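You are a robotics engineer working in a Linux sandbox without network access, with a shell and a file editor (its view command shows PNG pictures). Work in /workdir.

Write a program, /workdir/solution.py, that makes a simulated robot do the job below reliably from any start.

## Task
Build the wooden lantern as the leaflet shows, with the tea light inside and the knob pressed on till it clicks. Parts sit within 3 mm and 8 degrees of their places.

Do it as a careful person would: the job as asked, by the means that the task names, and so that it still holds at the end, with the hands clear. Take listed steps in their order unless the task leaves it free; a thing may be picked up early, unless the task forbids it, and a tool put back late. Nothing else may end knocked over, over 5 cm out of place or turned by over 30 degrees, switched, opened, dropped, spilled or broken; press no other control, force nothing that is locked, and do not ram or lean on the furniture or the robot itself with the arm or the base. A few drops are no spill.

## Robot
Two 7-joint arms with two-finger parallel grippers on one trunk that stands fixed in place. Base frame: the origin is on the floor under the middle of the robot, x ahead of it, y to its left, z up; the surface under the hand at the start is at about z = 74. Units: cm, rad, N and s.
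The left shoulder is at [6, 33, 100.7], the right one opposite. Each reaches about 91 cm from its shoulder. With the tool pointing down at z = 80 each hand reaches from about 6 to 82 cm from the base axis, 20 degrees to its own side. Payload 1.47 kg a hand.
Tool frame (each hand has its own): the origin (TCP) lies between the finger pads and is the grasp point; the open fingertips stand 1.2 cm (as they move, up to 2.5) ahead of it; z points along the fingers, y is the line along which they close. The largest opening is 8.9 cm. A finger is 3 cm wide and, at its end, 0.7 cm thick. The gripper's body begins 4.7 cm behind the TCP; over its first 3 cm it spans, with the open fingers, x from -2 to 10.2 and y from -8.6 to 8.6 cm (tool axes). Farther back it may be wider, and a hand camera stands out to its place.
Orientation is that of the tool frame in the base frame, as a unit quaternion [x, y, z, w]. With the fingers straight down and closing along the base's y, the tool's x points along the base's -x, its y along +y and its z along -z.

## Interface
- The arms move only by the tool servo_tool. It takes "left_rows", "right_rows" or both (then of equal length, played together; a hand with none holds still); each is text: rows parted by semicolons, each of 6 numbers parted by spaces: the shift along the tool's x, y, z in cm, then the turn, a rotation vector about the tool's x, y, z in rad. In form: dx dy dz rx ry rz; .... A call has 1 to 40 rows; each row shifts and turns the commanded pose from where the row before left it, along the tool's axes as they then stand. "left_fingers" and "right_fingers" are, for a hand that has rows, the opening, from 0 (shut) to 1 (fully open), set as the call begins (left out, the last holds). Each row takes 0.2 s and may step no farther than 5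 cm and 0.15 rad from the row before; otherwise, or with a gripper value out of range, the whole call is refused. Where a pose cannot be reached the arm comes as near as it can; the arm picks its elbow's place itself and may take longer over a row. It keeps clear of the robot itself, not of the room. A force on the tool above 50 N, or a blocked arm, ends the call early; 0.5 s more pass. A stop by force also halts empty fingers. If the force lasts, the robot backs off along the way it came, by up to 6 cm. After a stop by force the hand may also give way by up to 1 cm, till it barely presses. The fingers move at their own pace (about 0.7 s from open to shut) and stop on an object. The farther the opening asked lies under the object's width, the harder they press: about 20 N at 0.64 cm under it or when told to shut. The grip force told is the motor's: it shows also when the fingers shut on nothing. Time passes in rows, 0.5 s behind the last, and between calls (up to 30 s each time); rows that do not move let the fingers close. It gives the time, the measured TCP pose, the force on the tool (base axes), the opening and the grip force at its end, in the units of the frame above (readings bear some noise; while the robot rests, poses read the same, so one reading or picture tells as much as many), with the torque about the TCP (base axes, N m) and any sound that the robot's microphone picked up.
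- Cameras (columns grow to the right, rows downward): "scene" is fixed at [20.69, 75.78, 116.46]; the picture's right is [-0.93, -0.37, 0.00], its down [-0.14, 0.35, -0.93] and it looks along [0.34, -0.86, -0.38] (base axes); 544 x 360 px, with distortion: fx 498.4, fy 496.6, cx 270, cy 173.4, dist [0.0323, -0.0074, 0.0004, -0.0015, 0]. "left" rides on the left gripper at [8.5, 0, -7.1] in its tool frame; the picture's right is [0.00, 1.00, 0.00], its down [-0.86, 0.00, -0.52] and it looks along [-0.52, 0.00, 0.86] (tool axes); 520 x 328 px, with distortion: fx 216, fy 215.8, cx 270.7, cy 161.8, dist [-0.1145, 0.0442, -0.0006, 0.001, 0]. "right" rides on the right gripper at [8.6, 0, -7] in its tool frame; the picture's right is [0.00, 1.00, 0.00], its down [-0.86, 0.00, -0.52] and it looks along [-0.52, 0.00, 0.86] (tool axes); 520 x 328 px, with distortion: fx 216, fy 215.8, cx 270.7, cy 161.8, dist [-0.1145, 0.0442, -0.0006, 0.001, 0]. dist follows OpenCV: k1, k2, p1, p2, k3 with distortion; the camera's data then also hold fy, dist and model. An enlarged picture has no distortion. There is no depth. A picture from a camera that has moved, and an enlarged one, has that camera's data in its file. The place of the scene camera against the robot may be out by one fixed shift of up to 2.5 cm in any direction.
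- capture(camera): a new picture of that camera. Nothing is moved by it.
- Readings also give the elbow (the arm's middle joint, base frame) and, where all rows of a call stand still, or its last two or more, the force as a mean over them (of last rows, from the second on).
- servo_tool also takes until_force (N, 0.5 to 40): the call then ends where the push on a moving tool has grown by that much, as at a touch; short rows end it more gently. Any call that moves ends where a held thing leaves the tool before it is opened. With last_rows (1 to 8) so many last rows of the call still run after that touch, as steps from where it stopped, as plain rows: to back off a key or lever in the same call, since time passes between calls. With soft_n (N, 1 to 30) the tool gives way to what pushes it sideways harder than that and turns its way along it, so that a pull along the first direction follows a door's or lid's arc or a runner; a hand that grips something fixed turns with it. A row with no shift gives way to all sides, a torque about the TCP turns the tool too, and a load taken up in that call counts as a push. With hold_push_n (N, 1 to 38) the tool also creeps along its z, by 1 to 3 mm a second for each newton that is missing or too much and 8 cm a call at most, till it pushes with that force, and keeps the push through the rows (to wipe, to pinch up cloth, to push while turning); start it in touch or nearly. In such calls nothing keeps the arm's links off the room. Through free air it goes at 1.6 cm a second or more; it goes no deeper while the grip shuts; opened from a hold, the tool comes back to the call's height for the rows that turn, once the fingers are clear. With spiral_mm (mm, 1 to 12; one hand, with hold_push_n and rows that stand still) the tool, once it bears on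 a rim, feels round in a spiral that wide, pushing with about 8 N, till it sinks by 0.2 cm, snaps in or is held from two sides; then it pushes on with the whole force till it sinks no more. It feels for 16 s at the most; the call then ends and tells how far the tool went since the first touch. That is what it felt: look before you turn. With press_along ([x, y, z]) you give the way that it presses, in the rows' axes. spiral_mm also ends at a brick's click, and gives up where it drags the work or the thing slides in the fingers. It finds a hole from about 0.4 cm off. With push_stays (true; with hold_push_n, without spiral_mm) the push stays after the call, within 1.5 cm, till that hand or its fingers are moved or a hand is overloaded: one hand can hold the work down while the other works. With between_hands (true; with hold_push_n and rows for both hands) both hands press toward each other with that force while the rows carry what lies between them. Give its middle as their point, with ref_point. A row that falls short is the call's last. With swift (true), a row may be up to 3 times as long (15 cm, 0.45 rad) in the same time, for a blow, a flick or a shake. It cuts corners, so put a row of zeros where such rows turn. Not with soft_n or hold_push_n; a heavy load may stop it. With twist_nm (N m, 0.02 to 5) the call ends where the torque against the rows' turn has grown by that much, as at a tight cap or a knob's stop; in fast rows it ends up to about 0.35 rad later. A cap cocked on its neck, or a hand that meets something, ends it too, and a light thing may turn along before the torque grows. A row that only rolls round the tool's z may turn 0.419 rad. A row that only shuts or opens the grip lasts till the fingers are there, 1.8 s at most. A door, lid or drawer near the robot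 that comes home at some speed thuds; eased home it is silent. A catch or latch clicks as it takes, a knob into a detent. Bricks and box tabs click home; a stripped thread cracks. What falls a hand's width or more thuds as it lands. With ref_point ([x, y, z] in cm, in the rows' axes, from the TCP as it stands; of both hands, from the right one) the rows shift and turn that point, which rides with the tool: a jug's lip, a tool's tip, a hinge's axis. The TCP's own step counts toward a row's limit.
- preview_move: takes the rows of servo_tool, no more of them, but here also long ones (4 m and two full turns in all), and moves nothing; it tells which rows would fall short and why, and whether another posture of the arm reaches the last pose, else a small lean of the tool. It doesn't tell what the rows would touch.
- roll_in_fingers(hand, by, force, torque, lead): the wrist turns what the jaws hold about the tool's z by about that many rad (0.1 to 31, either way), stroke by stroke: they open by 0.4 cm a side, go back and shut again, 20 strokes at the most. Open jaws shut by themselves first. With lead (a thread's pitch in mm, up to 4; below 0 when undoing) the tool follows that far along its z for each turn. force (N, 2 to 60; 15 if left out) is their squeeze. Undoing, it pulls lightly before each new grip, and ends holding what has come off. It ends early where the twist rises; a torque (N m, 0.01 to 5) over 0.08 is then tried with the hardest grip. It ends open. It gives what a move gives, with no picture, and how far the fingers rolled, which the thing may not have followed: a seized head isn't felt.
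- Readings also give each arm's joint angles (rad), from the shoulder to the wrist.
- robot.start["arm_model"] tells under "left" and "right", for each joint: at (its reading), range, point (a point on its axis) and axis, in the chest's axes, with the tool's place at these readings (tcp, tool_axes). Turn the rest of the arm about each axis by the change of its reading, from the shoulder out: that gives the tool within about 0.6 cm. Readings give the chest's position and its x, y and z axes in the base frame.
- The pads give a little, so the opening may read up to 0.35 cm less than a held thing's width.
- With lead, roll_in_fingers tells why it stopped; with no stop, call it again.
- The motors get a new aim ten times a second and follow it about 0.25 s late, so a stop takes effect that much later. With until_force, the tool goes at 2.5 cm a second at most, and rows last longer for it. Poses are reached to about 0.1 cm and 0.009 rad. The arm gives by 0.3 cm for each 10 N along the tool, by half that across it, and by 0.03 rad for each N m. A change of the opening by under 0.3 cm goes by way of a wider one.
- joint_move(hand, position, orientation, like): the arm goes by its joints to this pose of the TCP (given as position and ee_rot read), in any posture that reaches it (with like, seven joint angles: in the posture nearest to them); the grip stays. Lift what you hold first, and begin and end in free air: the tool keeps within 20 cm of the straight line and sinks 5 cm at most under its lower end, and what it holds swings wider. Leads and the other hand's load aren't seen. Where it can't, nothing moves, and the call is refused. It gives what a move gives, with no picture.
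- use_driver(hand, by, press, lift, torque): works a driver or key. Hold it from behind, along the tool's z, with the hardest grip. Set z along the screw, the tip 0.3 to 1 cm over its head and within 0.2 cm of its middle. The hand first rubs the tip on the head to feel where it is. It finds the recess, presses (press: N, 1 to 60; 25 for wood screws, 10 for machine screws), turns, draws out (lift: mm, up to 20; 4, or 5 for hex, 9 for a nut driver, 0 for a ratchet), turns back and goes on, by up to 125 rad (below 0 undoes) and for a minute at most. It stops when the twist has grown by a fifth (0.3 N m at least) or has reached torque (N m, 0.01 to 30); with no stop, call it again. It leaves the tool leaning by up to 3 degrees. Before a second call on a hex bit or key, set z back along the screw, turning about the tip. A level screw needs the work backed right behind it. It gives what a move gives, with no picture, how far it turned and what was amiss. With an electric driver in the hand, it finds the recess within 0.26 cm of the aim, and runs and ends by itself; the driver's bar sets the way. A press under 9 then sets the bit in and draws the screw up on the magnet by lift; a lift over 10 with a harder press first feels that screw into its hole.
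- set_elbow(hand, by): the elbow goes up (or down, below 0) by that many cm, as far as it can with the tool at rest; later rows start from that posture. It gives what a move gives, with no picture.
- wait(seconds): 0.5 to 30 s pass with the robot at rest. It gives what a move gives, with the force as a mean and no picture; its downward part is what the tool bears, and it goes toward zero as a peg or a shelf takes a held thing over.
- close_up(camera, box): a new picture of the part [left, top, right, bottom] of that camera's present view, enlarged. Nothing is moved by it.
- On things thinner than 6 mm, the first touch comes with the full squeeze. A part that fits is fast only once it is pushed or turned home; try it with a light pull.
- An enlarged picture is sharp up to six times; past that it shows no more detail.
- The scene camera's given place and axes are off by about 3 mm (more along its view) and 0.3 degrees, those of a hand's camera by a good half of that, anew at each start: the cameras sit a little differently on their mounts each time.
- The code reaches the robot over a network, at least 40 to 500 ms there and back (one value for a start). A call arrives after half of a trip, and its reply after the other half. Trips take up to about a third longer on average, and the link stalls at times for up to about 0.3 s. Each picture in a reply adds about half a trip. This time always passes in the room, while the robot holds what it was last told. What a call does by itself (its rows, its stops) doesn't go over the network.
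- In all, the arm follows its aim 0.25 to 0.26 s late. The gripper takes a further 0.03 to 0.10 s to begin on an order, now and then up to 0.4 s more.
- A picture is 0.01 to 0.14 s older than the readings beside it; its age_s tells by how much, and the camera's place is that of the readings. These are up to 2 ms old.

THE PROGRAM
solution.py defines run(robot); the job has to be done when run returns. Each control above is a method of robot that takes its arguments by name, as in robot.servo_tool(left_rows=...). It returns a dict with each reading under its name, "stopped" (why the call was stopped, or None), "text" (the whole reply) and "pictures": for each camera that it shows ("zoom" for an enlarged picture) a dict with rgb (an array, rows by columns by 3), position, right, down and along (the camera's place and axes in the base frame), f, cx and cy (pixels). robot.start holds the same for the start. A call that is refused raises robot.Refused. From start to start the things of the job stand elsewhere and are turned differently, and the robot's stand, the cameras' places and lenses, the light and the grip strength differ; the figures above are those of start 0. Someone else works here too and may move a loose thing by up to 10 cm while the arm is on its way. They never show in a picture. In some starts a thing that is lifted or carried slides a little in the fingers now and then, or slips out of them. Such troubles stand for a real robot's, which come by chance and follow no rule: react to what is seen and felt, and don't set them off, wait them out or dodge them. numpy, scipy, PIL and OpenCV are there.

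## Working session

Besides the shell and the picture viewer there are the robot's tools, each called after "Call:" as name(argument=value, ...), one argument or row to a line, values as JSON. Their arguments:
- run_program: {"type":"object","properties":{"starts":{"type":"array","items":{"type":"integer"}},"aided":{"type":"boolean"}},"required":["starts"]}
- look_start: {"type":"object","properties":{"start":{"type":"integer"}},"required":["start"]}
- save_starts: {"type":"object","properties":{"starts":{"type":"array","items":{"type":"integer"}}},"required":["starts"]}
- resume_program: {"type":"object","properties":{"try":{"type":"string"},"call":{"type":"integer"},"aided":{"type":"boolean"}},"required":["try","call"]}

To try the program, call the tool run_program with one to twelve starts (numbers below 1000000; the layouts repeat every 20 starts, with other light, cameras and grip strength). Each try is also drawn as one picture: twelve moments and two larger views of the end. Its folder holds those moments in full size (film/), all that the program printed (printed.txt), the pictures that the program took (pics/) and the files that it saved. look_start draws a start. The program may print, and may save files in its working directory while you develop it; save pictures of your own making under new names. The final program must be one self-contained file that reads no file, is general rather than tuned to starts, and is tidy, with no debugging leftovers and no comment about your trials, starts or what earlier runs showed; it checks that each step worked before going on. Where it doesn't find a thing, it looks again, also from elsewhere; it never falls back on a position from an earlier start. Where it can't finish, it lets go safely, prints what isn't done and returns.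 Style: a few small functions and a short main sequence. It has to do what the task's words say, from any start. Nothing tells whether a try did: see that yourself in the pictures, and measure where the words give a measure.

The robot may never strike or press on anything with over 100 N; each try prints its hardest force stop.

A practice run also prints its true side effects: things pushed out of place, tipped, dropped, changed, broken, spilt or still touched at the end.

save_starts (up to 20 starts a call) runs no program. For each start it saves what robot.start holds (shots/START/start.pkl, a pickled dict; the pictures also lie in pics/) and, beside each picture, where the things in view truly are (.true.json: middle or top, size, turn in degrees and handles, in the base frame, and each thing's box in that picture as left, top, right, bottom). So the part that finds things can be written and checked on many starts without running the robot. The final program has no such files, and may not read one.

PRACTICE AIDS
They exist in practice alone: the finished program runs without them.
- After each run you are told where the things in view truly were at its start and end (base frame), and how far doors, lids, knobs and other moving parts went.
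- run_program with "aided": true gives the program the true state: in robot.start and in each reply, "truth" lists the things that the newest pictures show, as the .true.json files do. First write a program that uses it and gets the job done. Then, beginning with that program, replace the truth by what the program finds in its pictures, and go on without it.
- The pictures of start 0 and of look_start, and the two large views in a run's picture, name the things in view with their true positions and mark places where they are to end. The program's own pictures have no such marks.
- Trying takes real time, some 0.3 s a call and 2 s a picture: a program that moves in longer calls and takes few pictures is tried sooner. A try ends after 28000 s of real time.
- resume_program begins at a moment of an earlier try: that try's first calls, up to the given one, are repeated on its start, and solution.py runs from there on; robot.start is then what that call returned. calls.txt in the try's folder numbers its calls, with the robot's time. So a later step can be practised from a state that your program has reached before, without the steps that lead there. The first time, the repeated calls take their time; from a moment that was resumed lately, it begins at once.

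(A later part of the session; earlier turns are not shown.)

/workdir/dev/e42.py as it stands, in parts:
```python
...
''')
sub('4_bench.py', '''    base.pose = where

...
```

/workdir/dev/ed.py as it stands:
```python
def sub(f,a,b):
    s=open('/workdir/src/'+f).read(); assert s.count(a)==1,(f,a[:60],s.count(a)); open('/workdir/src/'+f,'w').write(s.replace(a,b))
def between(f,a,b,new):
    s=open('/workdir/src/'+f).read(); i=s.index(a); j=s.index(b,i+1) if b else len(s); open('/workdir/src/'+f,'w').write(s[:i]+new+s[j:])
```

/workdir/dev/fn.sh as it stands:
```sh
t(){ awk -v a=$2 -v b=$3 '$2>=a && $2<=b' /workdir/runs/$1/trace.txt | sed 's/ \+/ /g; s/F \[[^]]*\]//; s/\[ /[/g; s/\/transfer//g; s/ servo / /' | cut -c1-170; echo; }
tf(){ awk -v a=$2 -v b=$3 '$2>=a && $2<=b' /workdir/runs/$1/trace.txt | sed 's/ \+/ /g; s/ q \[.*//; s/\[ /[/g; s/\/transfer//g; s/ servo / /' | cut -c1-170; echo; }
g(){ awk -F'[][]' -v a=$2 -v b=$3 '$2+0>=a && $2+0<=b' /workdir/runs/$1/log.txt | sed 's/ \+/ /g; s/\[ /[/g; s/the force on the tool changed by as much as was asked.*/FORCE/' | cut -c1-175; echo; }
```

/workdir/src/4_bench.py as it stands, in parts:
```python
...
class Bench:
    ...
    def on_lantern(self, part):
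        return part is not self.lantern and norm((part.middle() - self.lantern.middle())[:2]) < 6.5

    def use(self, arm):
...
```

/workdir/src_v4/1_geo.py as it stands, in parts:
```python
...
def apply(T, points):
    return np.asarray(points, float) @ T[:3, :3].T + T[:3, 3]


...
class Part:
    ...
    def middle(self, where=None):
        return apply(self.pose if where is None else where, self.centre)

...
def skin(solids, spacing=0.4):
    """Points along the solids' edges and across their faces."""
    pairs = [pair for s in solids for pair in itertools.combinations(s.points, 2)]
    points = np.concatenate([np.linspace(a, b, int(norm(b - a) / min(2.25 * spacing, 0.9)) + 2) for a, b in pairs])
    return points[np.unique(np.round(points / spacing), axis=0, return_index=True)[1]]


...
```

Call:
run_program(
  starts=[43,44,45,54,55,57],
  aided=true,
)

```text
start 43: the program ran to its end; ended at 3733 s after 1608 calls; force stops 0; side effects: none; picture: runs/024_start43/film.png
truly, at the start (base frame, cm): battery tea light middle [43.1, 16.7, 76.8], turned 110.0 degrees; lantern post middle [47.5, 28.0, 81.3], turned -90.0 degrees; lantern post middle [52.5, 28.0, 81.3], turned -90.0 degrees; lantern post middle [57.5, 28.0, 81.3], turned -90.0 degrees; lantern post middle [62.5, 28.0, 81.3], turned -90.0 degrees; lantern panel middle [49.0, 16.0, 80.1], turned -90.0 degrees; lantern panel middle [53.0, 16.0, 80.1], turned -90.0 degrees; lantern panel middle [57.0, 16.0, 80.1], turned -90.0 degrees; lantern panel middle [61.0, 16.0, 80.1], turned -90.0 degrees; lantern frame middle [44.2, -16.9, 75.5], turned 26.0 degrees; lantern roof middle [50.0, -34.8, 78.0], turned -43.0 degrees; lantern knob middle [62.0, -43.8, 75.3], turned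 96.0 degrees; lantern project board middle [51.0, -1.5, 75.1], turned -90.0 degrees; lantern base middle [55.0, -1.5, 75.8], turned -90.0 degrees
truly, at the end (base frame, cm): battery tea light middle [55.1, -1.8, 78.0], turned -124.0 degrees; lantern post middle [59.1, 2.6, 81.9], turned -180.0 degrees; lantern post middle [59.3, -5.8, 81.9], turned 91.0 degrees; lantern post middle [50.9, -6.0, 81.9], turned -89.0 degrees; lantern post middle [50.4, 9.6, 77.7], turned -174.0 degrees; lantern panel middle [59.2, -1.7, 81.9], turned -89.0 degrees; lantern panel middle [53.1, 6.0, 76.8], turned -10.0 degrees; lantern panel middle [57.0, 16.0, 80.1], turned -90.0 degrees; lantern panel middle [61.0, 16.0, 80.1], turned -90.0 degrees; lantern frame middle [44.2, -16.9, 75.5], turned 26.0 degrees; lantern roof middle [50.0, -34.8, 78.0], turned -43.0 degrees; lantern knob middle [62.0, -43.8, 75.3], turned 96.0 degrees

start 44: the program ran to its end; ended at 1167 s after 606 calls; force stops 0; side effects: none; picture: runs/024_start44/film.png
truly, at the start (base frame, cm): battery tea light middle [36.8, -22.7, 76.8], turned -170.0 degrees; lantern post middle [42.5, 33.0, 81.3], turned -90.0 degrees; lantern post middle [47.5, 33.0, 81.3], turned -90.0 degrees; lantern post middle [52.5, 33.0, 81.3], turned -90.0 degrees; lantern post middle [57.5, 33.0, 81.3], turned -90.0 degrees; lantern panel middle [44.0, 21.0, 80.1], turned -90.0 degrees; lantern panel middle [48.0, 21.0, 80.1], turned -90.0 degrees; lantern panel middle [52.0, 21.0, 80.1], turned -90.0 degrees; lantern panel middle [56.0, 21.0, 80.1], turned -90.0 degrees; lantern frame middle [53.5, -12.5, 75.5], turned -86.0 degrees; lantern roof middle [44.6, -34.7, 77.7], turned -116.0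 degrees; lantern knob middle [38.2, -16.8, 76.2], turned 135.0 degrees; lantern base middle [50.0, 3.5, 75.8], turned -90.0 degrees; lantern project board middle [46.0, 3.5, 75.1], turned -90.0 degrees; lantern leaflet middle [72.7, -2.6, 87.3], turned -89.0 degrees
truly, at the end (base frame, cm): battery tea light middle [49.8, 3.4, 78.0], turned -144.0 degrees; lantern post middle [54.0, -0.8, 81.9], turned -90.0 degrees; lantern post middle [54.1, 7.6, 81.9], turned -90.0 degrees; lantern post middle [45.6, -0.7, 81.9], turned -90.0 degrees; lantern post middle [45.7, 7.7, 81.9], turned -91.0 degrees; lantern panel middle [54.0, 3.4, 81.9], turned -91.0 degrees; lantern panel middle [49.8, -0.8, 81.9], turned -1.0 degrees; lantern panel middle [49.9, 7.6, 81.9], turned 180.0 degrees; lantern panel middle [45.6, 3.5, 81.9], turned -90.0 degrees; lantern frame middle [49.8, 3.5, 87.8], turned -91.0 degrees; lantern roof middle [49.8, 3.5, 90.7], turned 180.0 degrees; lantern knob middle [49.8, 3.5, 94.1], turned 141.0 degrees

start 45: the program ran to its end; ended at 916 s after 475 calls; force stops 0; side effects: none; picture: runs/024_start45/film.png
truly, at the start (base frame, cm): battery tea light middle [54.8, 5.7, 76.8], turned -107.0 degrees; lantern post middle [37.5, 28.0, 81.3], turned -90.0 degrees; lantern post middle [42.5, 28.0, 81.3], turned -90.0 degrees; lantern post middle [47.5, 28.0, 81.3], turned -90.0 degrees; lantern post middle [52.5, 28.0, 81.3], turned -90.0 degrees; lantern panel middle [39.0, 16.0, 80.1], turned -90.0 degrees; lantern panel middle [43.0, 16.0, 80.1], turned -90.0 degrees; lantern panel middle [47.0, 16.0, 80.1], turned -90.0 degrees; lantern panel middle [51.0, 16.0, 80.1], turned -90.0 degrees; lantern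 frame middle [29.8, -9.5, 75.5], turned -44.0 degrees; lantern roof middle [33.3, -33.8, 78.0], turned 17.0 degrees; lantern knob middle [54.8, -34.3, 76.2], turned 48.0 degrees; lantern base middle [45.0, -1.5, 75.8], turned -90.0 degrees; lantern project board middle [41.0, -1.5, 75.1], turned -90.0 degrees; blue sock middle [64.9, 44.5, 74.4], its own corners (two of the hem, then the upper outer ends) [[50.8, 48.2, 74.5], [64.1, 37.9, 74.5], [80.1, 45.2, 74.6], [77.4, 50.2, 74.7]], the middle of its top edge [62.1, 45.0, 74.1], 100% lying open; blue sock middle [64.9, 54.0, 74.4], its own corners (two of the hem, then the upper outer ends) [[50.8, 57.7, 74.5], [64.1, 47.4, 74.5], [80.1, 54.7, 74.6], [77.4, 59.7, 74.7]], the middle of its top edge [62.1, 54.5, 74.1], 100% lying open
truly, at the end (base frame, cm): battery tea light middle [45.1, -1.4, 78.0], turned -48.0 degrees; lantern post middle [49.3, -5.6, 81.9], turned -90.0 degrees; lantern post middle [49.3, 2.8, 81.9], turned -90.0 degrees; lantern post middle [40.9, 2.8, 81.9], turned 90.0 degrees; lantern post middle [40.8, -5.6, 81.9], turned 179.0 degrees; lantern panel middle [49.3, -1.4, 81.9], turned -91.0 degrees; lantern panel middle [45.1, -5.7, 81.9], turned 0.0 degrees; lantern panel middle [45.2, 2.8, 81.9], turned 0.0 degrees; lantern panel middle [40.9, -1.4, 81.9], turned -90.0 degrees; lantern frame middle [45.1, -1.4, 87.8], turned -90.0 degrees; lantern roof middle [45.1, -1.3, 90.7], turned 0.0 degrees; lantern knob middle [45.1, -1.3, 94.1], turned 88.0 degrees

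start 54: the program ran to its end; ended at 1709 s after 817 calls; force stops 0; side effects: none; picture: runs/024_start54/film.png
truly, at the start (base frame, cm): battery tea light middle [32.0, -4.1, 76.8], turned -139.0 degrees; lantern post middle [42.5, 18.0, 81.3], turned -90.0 degrees; lantern post middle [47.5, 18.0, 81.3], turned -90.0 degrees; lantern post middle [52.5, 18.0, 81.3], turned -90.0 degrees; lantern post middle [57.5, 18.0, 81.3], turned -90.0 degrees; lantern panel middle [44.0, 6.0, 80.1], turned -90.0 degrees; lantern panel middle [48.0, 6.0, 80.1], turned -90.0 degrees; lantern panel middle [52.0, 6.0, 80.1], turned -90.0 degrees; lantern panel middle [56.0, 6.0, 80.1], turned -90.0 degrees; lantern frame middle [53.5, -27.5, 75.5], turned -86.0 degrees; lantern roof middle [37.0, -25.3, 78.0], turned 18.0 degrees; lantern knob middle [66.1, -37.6, 75.3], turned 13.0 degrees; lantern base middle [50.0, -11.5, 75.8], turned -90.0 degrees; lantern project board middle [46.0, -11.5, 75.1], turned -90.0 degrees; lantern leaflet middle [77.2, -21.6, 87.3], turned -88.0 degrees
truly, at the end (base frame, cm): battery tea light middle [49.9, -11.6, 78.0], turned -172.0 degrees; lantern post middle [54.1, -15.7, 81.9], turned -89.0 degrees; lantern post middle [54.0, -7.3, 81.9], turned -91.0 degrees; lantern post middle [45.7, -15.8, 81.9], turned -180.0 degrees; lantern post middle [45.6, -7.3, 81.9], turned -180.0 degrees; lantern panel middle [54.1, -11.5, 81.9], turned -90.0 degrees; lantern panel middle [49.8, -7.3, 81.9], turned 0.0 degrees; lantern panel middle [45.7, -11.6, 81.9], turned 91.0 degrees; lantern panel middle [49.8, -15.7, 81.9], turned 1.0 degrees; lantern frame middle [49.9, -11.5, 87.8], turned -90.0 degrees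; lantern roof middle [49.9, -11.4, 90.7], turned 0.0 degrees; lantern knob middle [49.9, -11.4, 94.1], turned -172.0 degrees

start 55: the program ran to its end; ended at 1979 s after 978 calls; force stops 0; side effects: none; picture: runs/024_start55/film.png
truly, at the start (base frame, cm): battery tea light middle [52.6, 0.5, 76.8], turned -3.0 degrees; lantern post middle [57.5, 28.0, 81.3], turned -90.0 degrees; lantern post middle [62.5, 28.0, 81.3], turned -90.0 degrees; lantern post middle [67.5, 28.0, 81.3], turned -90.0 degrees; lantern post middle [72.5, 28.0, 81.3], turned -90.0 degrees; lantern panel middle [59.0, 16.0, 80.1], turned -90.0 degrees; lantern panel middle [63.0, 16.0, 80.1], turned -90.0 degrees; lantern panel middle [67.0, 16.0, 80.1], turned -90.0 degrees; lantern panel middle [71.0, 16.0, 80.1], turned -90.0 degrees; lantern frame middle [68.5, -17.5, 75.5], turned -86.0 degrees; lantern roof middle [51.0, -27.0, 78.0], turned 55.0 degrees; lantern knob middle [73.9, -41.4, 75.3], turned -12.0 degrees; lantern base middle [65.0, -1.5, 75.8], turned -90.0 degrees; lantern project board middle [61.0, -1.5, 75.1], turned -90.0 degrees
truly, at the end (base frame, cm): battery tea light middle [64.6, -0.8, 78.0], turned -16.0 degrees; lantern post middle [68.8, -4.9, 81.9], turned 179.0 degrees; lantern post middle [68.9, 3.5, 81.9], turned -91.0 degrees; lantern post middle [60.4, -4.9, 81.9], turned -91.0 degrees; lantern post middle [60.5, 3.6, 81.9], turned -90.0 degrees; lantern panel middle [64.7, 3.5, 81.9], turned -1.0 degrees; lantern panel middle [60.4, -0.6, 81.9], turned -91.0 degrees; lantern panel middle [68.8, -0.8, 81.9], turned 89.0 degrees; lantern panel middle [64.5, -4.9, 81.9], turned 179.0 degrees; lantern frame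 middle [64.6, -0.7, 87.8], turned -91.0 degrees; lantern roof middle [64.7, -0.7, 90.7], turned -1.0 degrees; lantern knob middle [64.7, -0.7, 94.1], turned -120.0 degrees

start 57: the program ran to its end; ended at 1502 s after 679 calls; force stops 0; side effects: none; picture: runs/024_start57/film.png
truly, at the start (base frame, cm): battery tea light middle [50.3, 10.1, 76.8], turned -6.0 degrees; lantern post middle [57.5, 23.0, 81.3], turned -90.0 degrees; lantern post middle [62.5, 23.0, 81.3], turned -90.0 degrees; lantern post middle [67.5, 23.0, 81.3], turned -90.0 degrees; lantern post middle [72.5, 23.0, 81.3], turned -90.0 degrees; lantern panel middle [59.0, 11.0, 80.1], turned -90.0 degrees; lantern panel middle [63.0, 11.0, 80.1], turned -90.0 degrees; lantern panel middle [67.0, 11.0, 80.1], turned -90.0 degrees; lantern panel middle [71.0, 11.0, 80.1], turned -90.0 degrees; lantern frame middle [68.5, -22.5, 75.5], turned -86.0 degrees; lantern roof middle [57.3, -37.7, 78.0], turned -50.0 degrees; lantern knob middle [74.6, -2.0, 76.2], turned 107.0 degrees; lantern project board middle [61.0, -6.5, 75.1], turned -90.0 degrees; lantern base middle [65.0, -6.5, 75.8], turned -90.0 degrees
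truly, at the end (base frame, cm): battery tea light middle [64.8, -6.4, 78.0], turned 11.0 degrees; lantern post middle [69.0, -10.6, 81.9], turned -90.0 degrees; lantern post middle [69.0, -2.1, 81.9], turned -90.0 degrees; lantern post middle [60.6, -10.5, 81.9], turned -90.0 degrees; lantern post middle [60.6, -2.1, 81.9], turned -180.0 degrees; lantern panel middle [69.0, -6.3, 81.9], turned -91.0 degrees; lantern panel middle [64.9, -10.6, 81.9], turned -180.0 degrees; lantern panel middle [64.9, -2.1, 81.9], turned 179.0 degrees; lantern panel middle [60.6, -6.4, 81.9], turned 90.0 degrees; lantern frame middle [64.8, -6.3, 87.8], turned -90.0 degrees; lantern roof middle [64.8, -6.3, 90.7], turned 0.0 degrees; lantern knob middle [64.8, -6.3, 94.1], turned -69.0 degrees
```

```bash
cd /workdir/dev; . ./fn.sh; cp -r ../src ../src_v5; python3 drops.py ../runs/024_start* | cut -c1-200; g 024_start43 0 99999 | grep -v "fit#" | awk 'NR>3' | cut -c1-150 | head -100
```

```text
== 024_start43
 215 SLIP | id s0.70 [63,6,76] e0.2 t90 | POST IS HARD TO TAKE | pos:l1.8/1s | 
 309 DROP post [58.24 0.12 86.54] | id s0.66 [58,-4,78] e0.1 t90 | pos:r1.8/14s | pos:l1.8/1s | pos:l1.8/0s | pos:l1.8/67r | pos:l1.8/30s | 
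 862 DROP panel [57.47 1.44 95.93] | id s0.78 [57,4,82] e0.1 t16 | pan:l7.3/24s | pan:l0.4/9s | 
 1087 DROP panel [54.24 4.33 95.5] | id s0.84 [54,6,78] e0.2 t49 | PANEL IS HARD TO TAKE | pos:r1.8/2s | POST DOES NOT GO INTO | id s0.70 [43,3,76] e0.2 t90 | id s0.84 [43,4,76] e0.2 t90 | pos:l1.8/44
== 024_start44
 494 SLIP | id s0.74 [54,19,81] e0.2 t27 | PANEL IS HARD TO TAKE x2 | pan:l7.3/37s | pan:l0.4/4s | 
 831 DROP panel [47.63 6.44 96.04] | id s0.73 [49,13,80] e0.1 t93 | pan:l0.4/27s | fra:r3.0/1s | roo:r3.0/3s
== 024_start45
 288 DROP post [45.24 16.46 94.13] | id s0.72 [46,29,77] e0.2 t90 | POST IS HARD TO TAKE | pos:l1.8/1s | pos:l1.8/25s | pan:l0.4/5s
== 024_start54
 412 SLIP | id s0.79 [48,-2,81] e0.2 t0 | pos:r1.8/1s | pan:r0.4/8s | 
 647 DROP panel [49.51 -9.1 96.04] | id s0.92 [48,-3,77] e0.1 t91 | PANEL IS HARD TO TAKE | pos:r1.8/2s | pan:l0.4/6s | 
 841 DROP panel [50.57 -9.49 95.91] | id s0.73 [47,-6,81] e0.1 t92 | PANEL IS HARD TO TAKE | pan:l0.4/3s | pan:r0.4/42s | pan:r7.3/62s | fra:r3.0/0s
== 024_start55
 640 SLIP | id s0.69 [61,16,81] e0.2 t25 | PANEL IS HARD TO TAKE x2 | pan:l0.4/32s | 
 800 DROP panel [64.96 6.96 96.34] | id s0.80 [54,8,78] e0.1 t90 | pan:r0.4/31s | pan:l0.4/8s | 
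 996 DROP panel [65.34 -2.24 96.06] | id s0.99 [60,-1,79] e0.2 t109 | pan:r7.3/82s | pan:r7.3/112r | pan:r7.3/41s | pan:l0.4/4s | fra:r3.0/1s | 
 1669 SLIP | id s0.97 [52,-25,78] e0.1 t0 | roo:r3.0/2s | KNOB IS HARD TO TAKE | kno:r2.48/148r | kno:r2.48/68r | kno:r2.48/2s | [1972] PRINT THE LANTERN IS
== 024_start57
 540 DROP post [63.88 4.85 94.09] | id s0.79 [65,15,77] e0.1 t90 | pos:l1.8/22s | pan:r0.4/15s | pan:l0.4/20s | pan:l0.4/12s | pan:l0.4/9s | 
 1003 DROP panel [60.81 -6.25 95.86] | id s0.80 [62,-7,88] e0.1 t52 | pan:r0.4/10s | fra:r3.0/0s | 
 1326 DROP roof [60.55 -23.38 92.65] | id s0.96 [59,-25,78] e0.1 t0 | roo:r3.0/2s | kno:r2.48/1s | [1495] PRINT THE LANTERN IS
[193] plan post l w1.8 cost 1 seat pick [48 28 86] yaw 180 lean 0 [36 -7 0 44 7] put [59 -6 87] yaw 180 lean -0 [59 -36 0 65 36] call 85
[215] stop 94 cross/travel/enter [57.45, -0.15, 93.01] [-0.2, 0.0, 0.9] stopped in row 28 (left hand): the held thing left the tool; the commanded pos
[218] PRINT Trying again: the post slipped out of the fingers
[247] identify post near [57.46 -0.18 88.14] s=0.70 at [62.58 5.93 75.64] z [1. 0. -0.02] err [0.08 0.13 -0.16] tyaw -90.0 ttilt 90 cpu 5
[277] PRINT Putting off: the post is hard to take where it lies
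[277] go_over 1 -> 1
[287] plan post l w1.8 cost 1 seat pick [53 28 86] yaw 180 lean 0 [41 -6 0 46 6] put [59 -6 87] yaw 180 lean 0 [59 -36 0 66 36] call 124
[309] DROP post [58.24 0.12 86.54]
[313] PRINT Trying again: the post slipped out of the fingers
[342] identify post near [58.23 0.11 86.54] s=0.66 at [57.9 -4.12 77.62] z [-0.04 -1. -0. ] err [-0.1 0.08 0.02] tyaw 148.0 ttilt 90 cpu 6
[377] plan post r w1.8 cost 14 seat pick [58 -9 80] yaw 266 lean -45 [46 12 50 48 120] put [59 -8 86] yaw 90 lean 45 [48 12 45 53 -65] call 162
[407] stop 176 enter/seat_load/transfer [59.23, -7.83, 87.51] [0.3, -0.7, -0.4] stopped in row 8 (right hand): FORCE
[415] stop 181 enter/seat_load/transfer [59.11, -7.71, 87.54] [0.1, -0.7, -0.5] stopped in row 8 (right hand): FORCE
[424] stop 186 enter/seat_load/transfer [59.28, -7.8, 87.59] [-0.7, 0.0, 0.8] stopped in row 8 (right hand): FORCE
[461] go_over 2 -> 2
[476] plan post l w1.8 cost 1 seat pick [58 28 86] yaw 180 lean 0 [45 -5 0 49 6] put [51 -6 87] yaw 180 lean -0 [53 -41 0 57 41] call 211
[509] stop 226 enter/seat_load/transfer [50.81, -5.79, 87.77] [-1.1, -0.4, 1.2] stopped in row 10 (left hand): FORCE
[520] stop 233 enter/seat_load/transfer [50.79, -5.78, 87.81] [0.0, 0.3, 0.8] stopped in row 9 (left hand): FORCE
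[530] stop 238 enter/seat_load/transfer [50.86, -5.66, 87.67] [-0.3, 0.2, -0.3] stopped in row 9 (left hand): FORCE
[569] plan post l w1.8 cost 0 seat pick [63 28 86] yaw 180 lean 0 [50 -5 0 54 5] put [51 3 87] yaw 180 lean 0 [48 -34 0 52 34] call 259
[640] plan post l w1.8 cost 67 rest pick [66 6 78] yaw 0 lean 15 [53 -26 8 31 -146] put [41 33 78] yaw 90 lean 15 [28 -6 19 32 -62] call 292
[698] stop 304 set_down/transfer/transfer [40.89, 33.19, 77.73] [0.1, -0.1, -0.7] stopped in row 14 (left hand): FORCE
[719] plan post l w1.8 cost 30 seat pick [41 34 78] yaw -90 lean 37 [33 20 34 52 35] put [59 5 86] yaw 91 lean -53 [48 -13 53 55 -119] call 314
[824] go_over 5 -> 5
[841] plan panel l w0.4 cost 9 seat pick [49 16 85] yaw 90 lean 0 [40 -21 0 44 -68] put [59 -2 87] yaw 91 lean -0 [57 -33 0 62 -56] call 366
[862] SOUND thud 375 cross/travel/enter
[862] DROP panel [57.47 1.44 95.93]
[867] PRINT Trying again: the panel slipped out of the fingers
[893] identify panel near [57.44 1.43 95.94] s=0.78 at [57.19 3.99 81.62] z [0.28 0.01 0.96] err [-0.01 0.09 -0.08] tyaw -90.0 ttilt 16 cpu 6
[923] plan panel l w7.3 cost 24 seat pick [58 4 86] yaw 180 lean 1 [54 -29 0 58 29] put [59 -1 91] yaw 181 lean -15 [52 -35 9 47 44] call 402
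[1050] go_over 6 -> 6
[1066] plan panel l w0.4 cost 9 seat pick [53 16 85] yaw 90 lean 0 [43 -20 0 47 -70] put [55 -6 87] yaw 181 lean 0 [56 -38 0 61 39] call 458
[1087] SOUND thud 468 cross/travel/enter
[1087] DROP panel [54.24 4.33 95.5 ]
[1091] PRINT Trying again: the panel slipped out of the fingers
[1118] identify panel near [54.24 4.3 95.5 ] s=0.84 at [53.8 6.35 78.34] z [-0.33 -0.67 0.67] err [0. 0.15 -0.16] tyaw -26.0 ttilt 49 cpu 5
[1150] PRINT Putting off: the panel is hard to take where it lies
[1222] go_over 6 -> 5
[1232] plan post r w1.8 cost 2 seat pick [50 2 87] yaw 181 lean -4 [47 38 1 45 -36] put [51 3 87] yaw 181 lean 0 [51 39 0 55 -37] call 526
[1264] stop 542 settle/enter/seat_load [50.68, 2.44, 89.06] [-0.2, 0.5, 1.3] stopped in row 2 (right hand): FORCE
[1270] stop 546 settle/enter/seat_load [50.44, 2.39, 89.07] [0.0, 0.1, 1.1] stopped in row 2 (right hand): FORCE
[1277] stop 550 settle/enter/seat_load [50.4, 2.64, 89.17] [-0.7, 0.0, 1.4] stopped in row 2 (right hand): FORCE
[1284] stop 554 settle/enter/seat_load [50.32, 2.46, 89.2] [-0.4, 0.1, 1.4] stopped in row 2 (right hand): FORCE
[1290] stop 558 settle/enter/seat_load [50.44, 2.33, 89.21] [0.5, 0.4, 0.2] stopped in row 2 (right hand): FORCE
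[1297] stop 562 settle/enter/seat_load [50.04, 2.63, 89.09] [-1.1, 0.2, 1.5] stopped in row 2 (right hand): FORCE
[1303] stop 566 settle/enter/seat_load [50.05, 2.21, 89.08] [-0.5, 0.3, 1.6] stopped in row 2 (right hand): FORCE
[1310] stop 570 settle/enter/seat_load [50.42, 2.87, 89.09] [-0.5, 0.0, 1.4] stopped in row 2 (right hand): FORCE
[1318] stop 574 set_down/put_back/transfer [49.51, 1.66, 89.08] [-0.1, 0.7, 0.6] stopped in row 5 (right hand): FORCE
[1322] PRINT Trying again: the post does not go into its seat
[1350] identify post near [50.12 2.01 83.98] s=0.70 at [43.29 3.47 76.02] z [-0.59 -0.81 -0. ] err [-0.21 0.07 0.22] tyaw 144.0 ttilt 90 cpu 7
[1413] identify post near [43.2 3.8 74. ] s=0.84 at [43.44 3.57 75.74] z [0.59 0.81 -0. ] err [-0.06 0.17 -0.06] tyaw 144.0 ttilt 90 cpu 5
[1441] plan post l w1.8 cost 44 seat pick [41 0 78] yaw 234 lean -30 [44 -54 27 53 133] put [51 5 86] yaw -89 lean 60 [39 -14 66 57 59] call 624
[1485] stop 639 set_down/put_back/transfer [41.06, 0.05, 77.84] [-0.8, 0.0, 0.1] stopped in row 14 (left hand): FORCE
[1489] PRINT Trying again: the post is not in the fingers as it was
[1511] plan post l w1.8 cost 45 seat pick [41 0 78] yaw 54 lean 30 [44 -54 27 53 -47] put [51 5 86] yaw 91 lean -60 [39 -14 66 57 -121] call 650
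[1545] stop 662 settle/enter/seat_load [50.51, 4.38, 88.45] [-0.4, -0.2, 1.5] stopped in row 2 (left hand): FORCE
[1550] stop 666 settle/enter/seat_load [50.45, 4.47, 88.42] [-0.7, 0.1, 2.0] stopped in row 2 (left hand): FORCE
[1555] stop 670 settle/enter/seat_load [50.56, 4.27, 88.45] [-0.2, 0.6, 1.5] stopped in row 2 (left hand): FORCE
[1560] stop 674 settle/enter/seat_load [50.6, 4.42, 88.45] [0.6, 0.4, 0.4] stopped in row 2 (left hand): FORCE
[1566] stop 678 settle/enter/seat_load [50.29, 4.25, 88.44] [-1.1, 0.2, 2.2] stopped in row 2 (left hand): FORCE
[1571] stop 682 settle/enter/seat_load [50.63, 4.53, 88.43] [0.2, 1.6, 1.5] stopped in row 2 (left hand): FORCE
[1578] stop 686 settle/enter/seat_load [50.17, 4.57, 88.32] [-0.1, -0.1, 1.9] stopped in row 2 (left hand): FORCE
[1584] stop 690 settle/enter/seat_load [50.68, 4.2, 88.43] [1.2, 0.9, 0.6] stopped in row 2 (left hand): FORCE
[1598] stop 694 set_down/put_back/transfer [40.61, -0.38, 77.83] [0.6, 0.5, -0.5] stopped in row 12 (left hand): FORCE
[1601] PRINT Trying again: the post does not go into its seat
[1617] PRINT Putting off: the post is hard to take where it lies
[1668] go_over 5 -> 5
[1688] plan post r w1.8 cost 43 rest pick [41 0 78] yaw 233 lean -15 [34 43 6 10 16] put [61 -18 78] yaw 270 lean -15 [48 11 16 40 95] call 735
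[1744] stop 748 set_down/transfer/transfer [60.81, -18.28, 77.74] [0.0, -0.3, 0.8] stopped in row 13 (right hand): FORCE
[1766] plan post r w1.8 cost 14 seat pick [61 -19 78] yaw 270 lean -53 [49 -3 49 62 134] put [49 2 87] yaw 1 lean 38 [39 46 45 26 102] call 759
[1805] stop 773 settle/enter/seat_load [48.7, 2.4, 88.2] [0.1, 0.9, -0.1] stopped in row 2 (right hand): FORCE
[1815] stop 780 enter/seat_load/transfer [48.7, 2.5, 88.19] [-0.9, -0.2, 0.9] stopped in row 6 (right hand): FORCE
[1826] stop 787 enter/seat_load/transfer [48.56, 2.34, 88.19] [0.1, -0.4, 2.2] stopped in row 5 (right hand): FORCE
[1834] stop 792 enter/seat_load/transfer [48.59, 2.43, 88.17] [0.2, 0.0, 1.2] stopped in row 4 (right hand): FORCE
[1856] stop 807 enter/seat_load/transfer [48.81, 2.23, 88.2] [-0.1, 0.1, 1.4] stopped in row 5 (right hand): FORCE
[1865] stop 812 enter/seat_load/transfer [48.9, 2.71, 88.18] [-0.1, 1.2, 2.0] stopped in row 4 (right hand): FORCE
[1874] stop 818 enter/seat_load/transfer [48.49, 2.23, 88.18] [-1.4, 0.0, 1.6] stopped in row 5 (right hand): FORCE
[1893] stop 822 set_down/put_back/transfer [60.92, -19.11, 77.71] [-0.4, -0.4, 0.5] stopped in row 12 (right hand): FORCE
[1897] PRINT Trying again: the post does not go into its seat
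[1917] plan post r w1.8 cost 23 seat pick [61 -19 77] yaw 270 lean -60 [50 -5 53 69 139] put [51 4 87] yaw -89 lean 30 [60 48 15 90 39] call 833
[1959] stop 852 settle/enter/seat_load [50.7, 3.97, 88.26] [0.4, -0.1, 0.0] stopped in row 2 (right hand): FORCE
[1997] stop 876 settle/enter/seat_load [50.86, 3.82, 88.28] [0.7, -0.6, 0.7] stopped in row 2 (right hand): FORCE
[2005] stop 881 enter/seat_load/transfer [50.39, 4.16, 88.28] [-0.1, -0.4, 0.8] stopped in row 5 (right hand): FORCE
[2022] stop 885 set_down/put_back/transfer [60.94, -19.33, 77.5] [0.7, -0.4, 1.1] stopped in row 14 (right hand): FORCE
[2026] PRINT Trying again: the post does not go into its seat
[2043] plan post r w1.8 cost 45 seat pick [61 -20 77] yaw -90 lean -60 [51 -6 52 70 139] put [51 1 87] yaw 91 lean 30 [44 30 31 39 -90] call 896
[2101] stop 925 settle/enter/seat_load [50.77, 0.47, 88.74] [0.2, 0.1, 0.4] stopped in row 2 (right hand): FORCE
[2108] stop 929 settle/enter/seat_load [50.71, 0.53, 88.73] [-0.9, 0.1, 0.4] stopped in row 2 (right hand): FORCE
[2120] stop 938 settle/enter/seat_load [50.8, 1.12, 88.86] [0.9, 0.2, 0.8] stopped in row 2 (right hand): FORCE
[2131] stop 946 settle/enter/seat_load [50.9, 0.74, 88.83] [1.1, 0.1, 0.8] stopped in row 2 (right hand): FORCE
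[2149] stop 950 set_down/put_back/transfer [60.81, -19.81, 77.4] [0.8, -0.4, 0.3] stopped in row 12 (right hand): FORCE
[2152] PRINT Trying again: the post does not go into its seat
[2173] plan post r w1.8 cost 79 seat pick [61 -20 77] yaw -90 lean -60 [50 -6 52 69 139] put [52 2 87] yaw 181 lean 30 [63 31 11 101 -29] call 961
[2239] stop 975 settle/enter/seat_load [52.41, 2.55, 88.68] [-0.9, -0.6, -0.5] stopped in row 2 (right hand): FORCE
[2260] stop 988 enter/seat_load/transfer [52.39, 2.56, 88.67] [-0.7, -0.4, 1.0] stopped in row 6 (right hand): FORCE
[2303] stop 1012 set_down/put_back/transfer [60.72, -19.82, 77.55] [0.6, -0.2, 0.2] stopped in row 11 (right hand): FORCE
[2307] PRINT Trying again: the post does not go into its seat
[2324] plan post r w1.8 cost 79 seat pick [61 -17 78] yaw -89 lean -53 [49 -1 49 62 134] put [51 4 85] yaw -89 lean 38 [62 50 18 99 38] call 1023
[2386] stop 1036 settle/enter/seat_load [50.55, 4.24, 86.43] [-0.1, -0.1, 1.3] stopped in row 2 (right hand): FORCE
[2451] identify post near [50.67 2.35 82. ] s=0.60 at [50.07 8.26 78.05] z [-0.12 0.99 -0.07] err [-0.03 -0.04 0.25] tyaw -174.0 ttilt 93 cpu 5
```

```bash
cd /workdir/dev; . ./fn.sh; g 024_start43 1087 1275 | cut -c1-170; ls ../runs/024_start43/film | head -20
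```

```text
[1087] SOUND thud 468 cross/travel/enter
[1087] DROP panel [54.24 4.33 95.5 ]
[1091] PRINT Trying again: the panel slipped out of the fingers
[1099] fit#96 call 475 examine panel l s=0.09 d=[-0.1 0.58 -0.01] [2.9 2.1 13.4] at [54.13 4.89 95.49] tilt 4 err [-4.87 6.39 13.59] tyaw -89.0 ttilt 0
[1118] fit#97 call 485 identify panel l s=0.86 d=[0.72 -0.98 -2.06] [-14.1 144.4 55.3] at [53.8 6.35 78.35] tilt 132 err [0. 0.15 -0.15] tyaw -26.0 ttilt 49 of 10 first 0
[1118] identify panel near [54.24 4.3 95.5 ] s=0.84 at [53.8 6.35 78.34] z [-0.33 -0.67 0.67] err [0. 0.15 -0.16] tyaw -26.0 ttilt 49 cpu 5
[1141] fit#98 call 491 examine panel l s=0.99 d=[0.04 0.01 -0.05] [0.1 -0. -0.1] at [53.84 6.35 78.29] tilt 48 err [0.04 0.15 -0.21] tyaw -26.0 ttilt 49
[1150] PRINT Putting off: the panel is hard to take where it lies
[1150] fit#99 call 495 refit_lantern base l s=0.76 d=[0.11 0.18 -0.07] [0. 0.1 0.1] at [54.89 -1.42 75.77] tilt 0 err [-0.01 0.08 -0.03] tyaw -89.0 ttilt 0
[1177] fit#100 call 502 examine post r s=0.80 d=[-0.08 -0.22 0.21] [-0. 0.2 -0.4] at [59.12 -5.74 82.09] tilt 0 err [-0.08 -0.14 0.19] tyaw 91.0 ttilt 0
[1177] fit#101 call 502 examine base r s=0.86 d=[-0.11 -0.18 0.05] [-0.1 0.1 -0.2] at [54.78 -1.61 75.82] tilt 0 err [-0.12 -0.11 0.02] tyaw -89.0 ttilt 0
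[1188] fit#102 call 507 examine post r s=0.96 d=[-0.01 -0. 0.05] [0.2 -0. -0.6] at [50.68 -5.88 82.01] tilt 0 err [-0.02 -0.08 0.11] tyaw -89.0 ttilt 0
[1188] fit#103 call 507 examine base r s=0.73 d=[-0.01 -0.02 0.02] [0.1 -0.1 0.8] at [54.77 -1.62 75.83] tilt 0 err [-0.13 -0.12 0.03] tyaw -89.0 ttilt 0
[1199] fit#104 call 512 examine post r s=0.88 d=[-0.32 -0.39 0.16] [4.6 -4.1 -0.6] at [50.12 2.05 82.13] tilt 6 err [-0.08 -0.05 0.03] tyaw -89.0 ttilt 6
[1199] fit#105 call 512 examine base r s=0.77 d=[0.05 0. 0.01] [-0. 0.1 -0.9] at [54.82 -1.62 75.84] tilt 0 err [-0.08 -0.12 0.04] tyaw -89.0 ttilt 0
[1211] fit#106 call 517 examine post r s=0.88 d=[-0.04 0.02 0.13] [0.1 -0.2 -0.9] at [58.92 2.69 82.08] tilt 0 err [-0.08 -0.11 0.18] tyaw -180.0 ttilt 0
[1211] fit#107 call 517 examine base r s=0.74 d=[-0.07 -0.03 0.04] [0.1 -0. 0.1] at [54.75 -1.65 75.88] tilt 0 err [-0.15 -0.15 0.08] tyaw -89.0 ttilt 0
[1222] fit#108 call 522 examine panel r s=0.96 d=[0.02 -0.08 -0.04] [-0.2 0. 0.3] at [58.98 -1.63 81.9 ] tilt 0 err [-0.02 -0.13 -0. ] tyaw -89.0 ttilt 0
[1222] fit#109 call 522 examine base r s=0.80 d=[0.05 0.05 0.01] [-0. 0. 0.] at [54.8 -1.59 75.89] tilt 0 err [-0.1 -0.09 0.09] tyaw -89.0 ttilt 0
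[1222] go_over 6 -> 5
[1232] fit#110 call 526 examine post r s=0.79 d=[0.01 -0.02 0.1 ] [-0. 0.1 -0. ] at [50.13 2.03 82.22] tilt 6 err [-0.07 -0.07 0.12] tyaw -89.0 ttilt 6
[1232] fit#111 call 526 examine base r s=0.78 d=[0.03 -0.01 0. ] [-0.1 0. -0. ] at [54.83 -1.6 75.89] tilt 0 err [-0.07 -0.1 0.09] tyaw -89.0 ttilt 0
[1232] plan post r w1.8 cost 2 seat pick [50 2 87] yaw 181 lean -4 [47 38 1 45 -36] put [51 3 87] yaw 181 lean 0 [51 39 0 55 -37] call 526
[1238] fit#112 call 529 take post r s=0.90 d=[0.04 0.01 -0. ] [-0. -0. -0.2] at [50.17 2.04 82.22] tilt 6 err [-0.03 -0.06 0.12] tyaw -89.0 ttilt 6
[1257] fit#113 call 540 take_aim post r s=0.57 d=[0.05 -0.07 0.01] [-0. -0.2 -0. ] at [50.63 2.46 84.94] tilt 0 err [0.03 -0.04 0.24] tyaw -89.0 ttilt 1 of 15 first 0.57
[1257] fit#114 call 540 take_aim base r s=0.82 d=[0.04 -0.13 0.01] [0. -0.1 0.3] at [54.87 -1.73 75.91] tilt 0 err [-0.03 -0.13 0.11] tyaw -89.0 ttilt 0
[1264] stop 542 settle/enter/seat_load [50.68, 2.44, 89.06] [-0.2, 0.5, 1.3] stopped in row 2 (right hand): FORCE
[1265] fit#115 call 544 take_aim post r s=0.68 d=[0.05 -0.04 -0.07] [0. 0.5 -0. ] at [50.6 2.34 84.83] tilt 1 err [0. -0.06 0.13] tyaw -88.0 ttilt 1 of 15 first 0.68
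[1265] fit#116 call 544 take_aim base r s=0.83 d=[0. -0. 0.01] [0. -0. -0.] at [54.87 -1.73 75.92] tilt 0 err [-0.03 -0.13 0.12] tyaw -89.0 ttilt 0
[1270] stop 546 settle/enter/seat_load [50.44, 2.39, 89.07] [0.0, 0.1, 1.1] stopped in row 2 (right hand): FORCE
[1272] fit#117 call 548 take_aim post r s=0.61 d=[0.02 0.06 -0.16] [-0. 1.1 0. ] at [50.53 2.31 84.67] tilt 1 err [0.03 -0.09 -0.03] tyaw -88.0 ttilt 0 of 15 first 0.61
[1272] fit#118 call 548 take_aim base r s=0.83 d=[-0. 0.01 0.01] [0. -0.1 -0. ] at [54.87 -1.72 75.93] tilt 0 err [-0.03 -0.12 0.13] tyaw -89.0 ttilt 0

00_0s.png
01_90s.png
02_159s.png
03_328s.png
04_636s.png
05_878s.png
06_1232s.png
07_1524s.png
08_2108s.png
09_2910s.png
10_3226s.png
11_3733s.png
```

View /workdir/runs/024_start43/film.png

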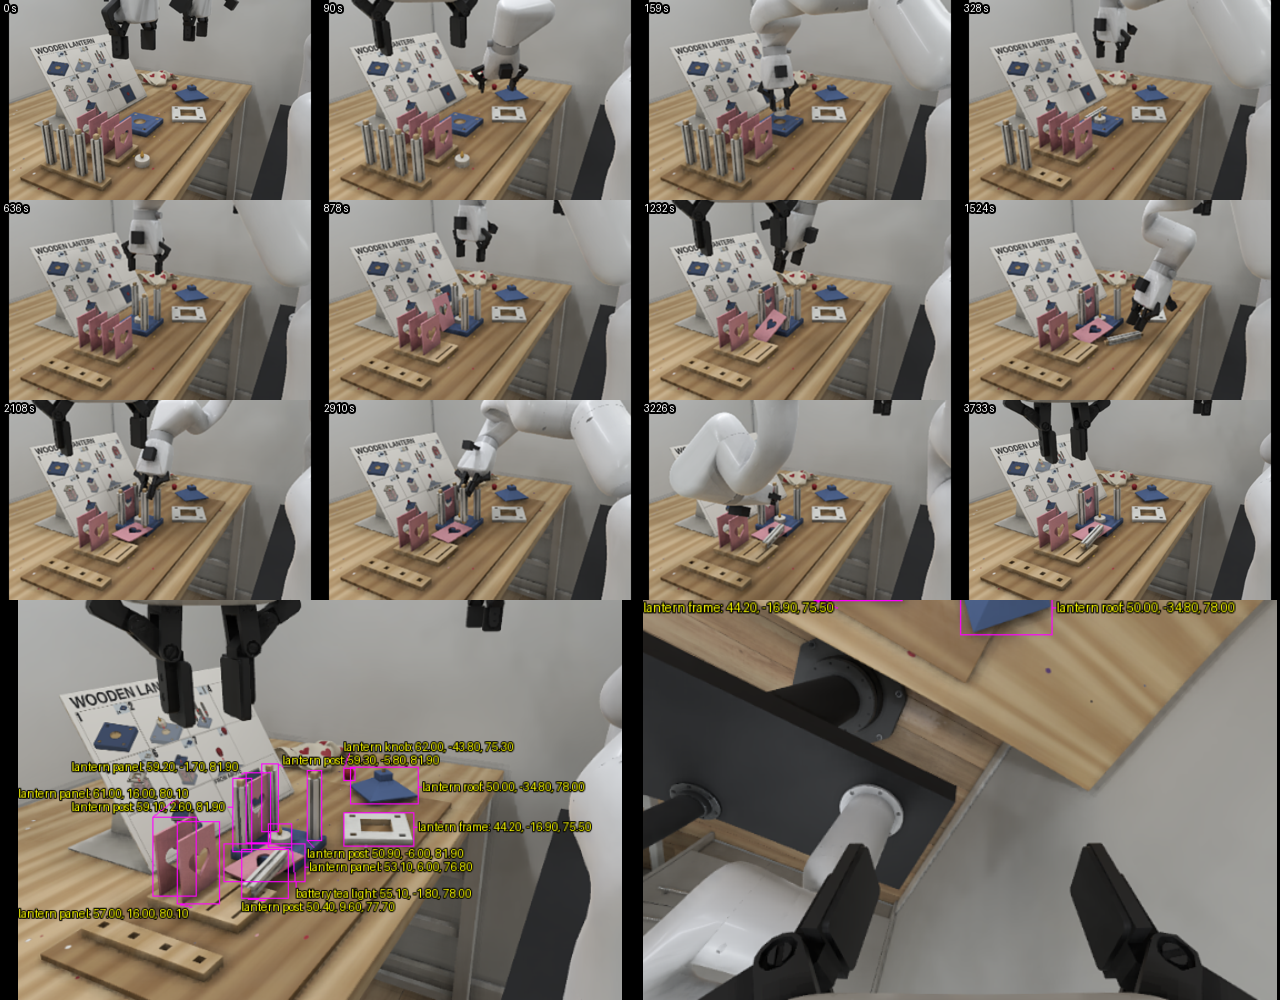

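```bash
cd /workdir/dev; cat > e43.py <<'EOF'
from ed import *
sub('4_bench.py', '''        return part is not self.lantern and norm((part.middle() - self.lantern.middle())[:2]) < 6.5
''', '''        """Whether a loose part lies on the base or reaches over it."""
        if part is self.lantern:
            return False
        return abs(apply(inv(self.lantern.pose) @ part.pose, skin(part.shape, 1.0))[:, :2]).max(axis=1).min() < 5.6
''')
EOF
python3 e43.py; for r in ../runs/024_start*; do echo $r $(grep "examine panel" $r/log.txt | grep -E "at \[.* 8[12]\.[0-9]+ *\] tilt [0-9] " | awk '{print $NF}' | sort | uniq -c | tr '\n' ';'); done; python3 sum.py ../runs/024_start5[457] | cut -c1-200 | head -40; . ./fn.sh; g 024_start55 990 1500 | grep -v fit# | cut -c1-150
```

```text
../runs/024_start43 6 0;
../runs/024_start44 13 0;
../runs/024_start45 4 0;
../runs/024_start54 13 0;
../runs/024_start55 14 0;
../runs/024_start57 8 0;
== 024_start54
[24] fit#2 call 11 find_leaflet leaflet l s=0.31 d=[0.68 3.9 0.01] [-0.1 0. 1.8] at [77.53 -21.5 87.26] tilt 0 of 13 first 0.09
[412] stop 206 cross/travel/enter [46.26, -6.43, 91.14] [0.0, -1.4, 0.6] row 20 (left hand): the held thing left the tool
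[412] SOUND thud 206 cross/travel/enter
[415] PRINT Trying again: the post slipped out of the fingers
[421] fit#30 call 212 examine post l s=0.10 d=[0.24 -0.52 0.43] [0.3 -0.4 8.5] at [46.47 -6.91 86.7 ] tilt 1 err [-1.73 -4.81 5.5 ] tyaw -161.0 ttilt 0
[438] identify post near [46.24 -6.4 86.27] s=0.79 at [48.04 -2.04 81.24] z [-0. -0. 1.] err [-0.16 0.06 0.04] tyaw -161.0 ttilt 0 cpu 5
[552] go_over 5 -> 5
[633] fit#54 call 322 take panel r s=1.00 d=[-0. -0.29 0. ] [-0. 0. -0.1] at [48.07 5.77 79.73] tilt 0 err [0.07 -0.23 -0.37] tyaw -90.0 ttilt 0
[647] SOUND thud 330 cross/travel/enter
[647] DROP panel [49.51 -9.1 96.04]
[651] PRINT Trying again: the panel slipped out of the fingers
[658] fit#55 call 337 examine panel r s=0.08 d=[0.24 -0.42 0.29] [-0.2 -8.9 9.5] at [49.76 -9.49 96.33] tilt 9 err [-4.34 1.91 14.43] tyaw -90.0 ttilt 0
[676] identify panel near [49.52 -9.07 96.04] s=0.92 at [47.77 -2.85 76.74] z [-0.95 0.31 -0.03] err [0.07 0.15 -0.06] tyaw -109.0 ttilt 91 cpu 3
[702] PRINT Putting off: the panel is hard to take where it lies
[753] go_over 6 -> 5
[841] DROP panel [50.57 -9.49 95.91]
[846] PRINT Trying again: the panel slipped out of the fingers
[856] fit#78 call 435 examine panel r s=0.07 d=[-0.88 0.29 0.11] [-1.5 13.1 -0.6] at [49.63 -9.25 96.12] tilt 13 err [-4.47 2.25 14.22] tyaw -90.0 ttilt 0
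[875] identify panel near [50.51 -9.54 96.01] s=0.73 at [46.9 -5.6 80.67] z [-0.72 0.69 -0.04] err [0.1 0.1 -0.03] tyaw -147.0 ttilt 92 cpu 7
[903] PRINT Putting off: the panel is hard to take where it lies
[954] go_over 6 -> 6
[1051] plan panel r w0.4 cost 42 seat pick [43 -2 81] yaw -46 lean 32 [39 51 37 43 46] put [46 -11 90] yaw 90 lean -60 [54 49 28 104 -147] call 528
[1173] go_over 8 -> 8
[1193] plan panel r w7.3 cost 62 seat pick [44 -1 79] yaw 162 lean -39 [38 52 49 40 -117] put [50 -5 89] yaw -90 lean 53 [59 48 26 105 38] call 592
[1342] go_over 9 -> 9
[1458] PRINT Putting off: the knob is hard to take where it lies
[1487] PRINT Putting off: the knob is hard to take where it lies
[1524] plan knob r w2.48 cost 242 rest pick [65 -38 77] yaw 20 lean 30 [42 -11 39 -15 -157] put [56 -44 78] yaw 270 lean -60 [55 -32 37 87 145] call 748
[1565] stop 758 set_down/transfer/transfer [56.05, -44.01, 77.49] [0.2, 0.5, 0.2] row 14 (right hand): FORCE
[1591] plan knob r w2.48 cost 65 rest pick [56 -41 78] yaw 89 lean -52 [46 10 46 65 -141] put [37 -43 78] yaw 135 lean 38 [41 -26 9 71 -11] call 770
[1631] stop 780 set_down/transfer/transfer [37.29, -43.4, 77.82] [-0.5, 0.2, 0.2] row 14 (right hand): FORCE
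[1702] PRINT The lantern is built.
[1709] end real 1671 cpu 196
== 024_start55
[272] stop 161 set_down/put_back/transfer [57.09, 28.06, 87.22] [-0.4, 0.4, 0.3] row 10 (left hand): FORCE
[275] PRINT Trying again: the post does not go into its seat
[364] go_over 2 -> 2
[640] stop 375 cross/travel/enter [60.19, 13.51, 98.11] [-0.7, -1.4, -0.6] row 8 (left hand): the held thing left the tool
[643] PRINT Trying again: the panel slipped out of the fingers
[996] DROP panel [65.34 -2.24 96.06]
[1000] PRINT Trying again: the panel slipped out of the fingers
[1025] identify panel near [65.34 -2.24 96.04] s=0.99 at [60.03 -1.04 78.69] z [-0.94 -0. -0.34] err [-0.07 0.16 -0.01] tyaw -97.0 ttilt 109 cpu 4
[1052] plan panel r w7.3 cost 82 seat pick [56 0 79] yaw 182 lean -48 [45 47 63 49 -88] put [65 -7 90] yaw 91 lean 60 [53 7 53 68 -60] call 562
[1204] go_over 7 -> 7
[1227] plan panel r w7.3 cost 112 rest pick [60 16 81] yaw 1 lean 25 [59 47 20 42 117] put [68 -33 77] yaw 90 lean -37 [56 12 31 65 -124] call 632
[1276] stop 645 set_down/transfer/transfer [67.57, -32.6, 77.25] [-0.5, 0.3, 1.2] stopped in row 13 (right hand): FORCE
[1296] plan panel r w7.3 cost 41 seat pick [68 -28 77] yaw 90 lean -45 [59 19 34 75 -129] put [65 1 91] yaw 90 lean 45 [55 19 41 54 -80] call 655
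[1323] stop 671 enter/seat_load/transfer [64.68, 1.05, 96.91] [-0.4, -0.9, 0.5] stopped in row 8 (right hand): FORCE
[1415] go_over 8 -> 8
[1438] plan panel l w0.4 cost 4 seat pick [64 16 85] yaw 90 lean -0 [55 -16 1 62 -75] put [60 -1 87] yaw 89 lean -0 [57 -32 0 63 -59] call 728
```

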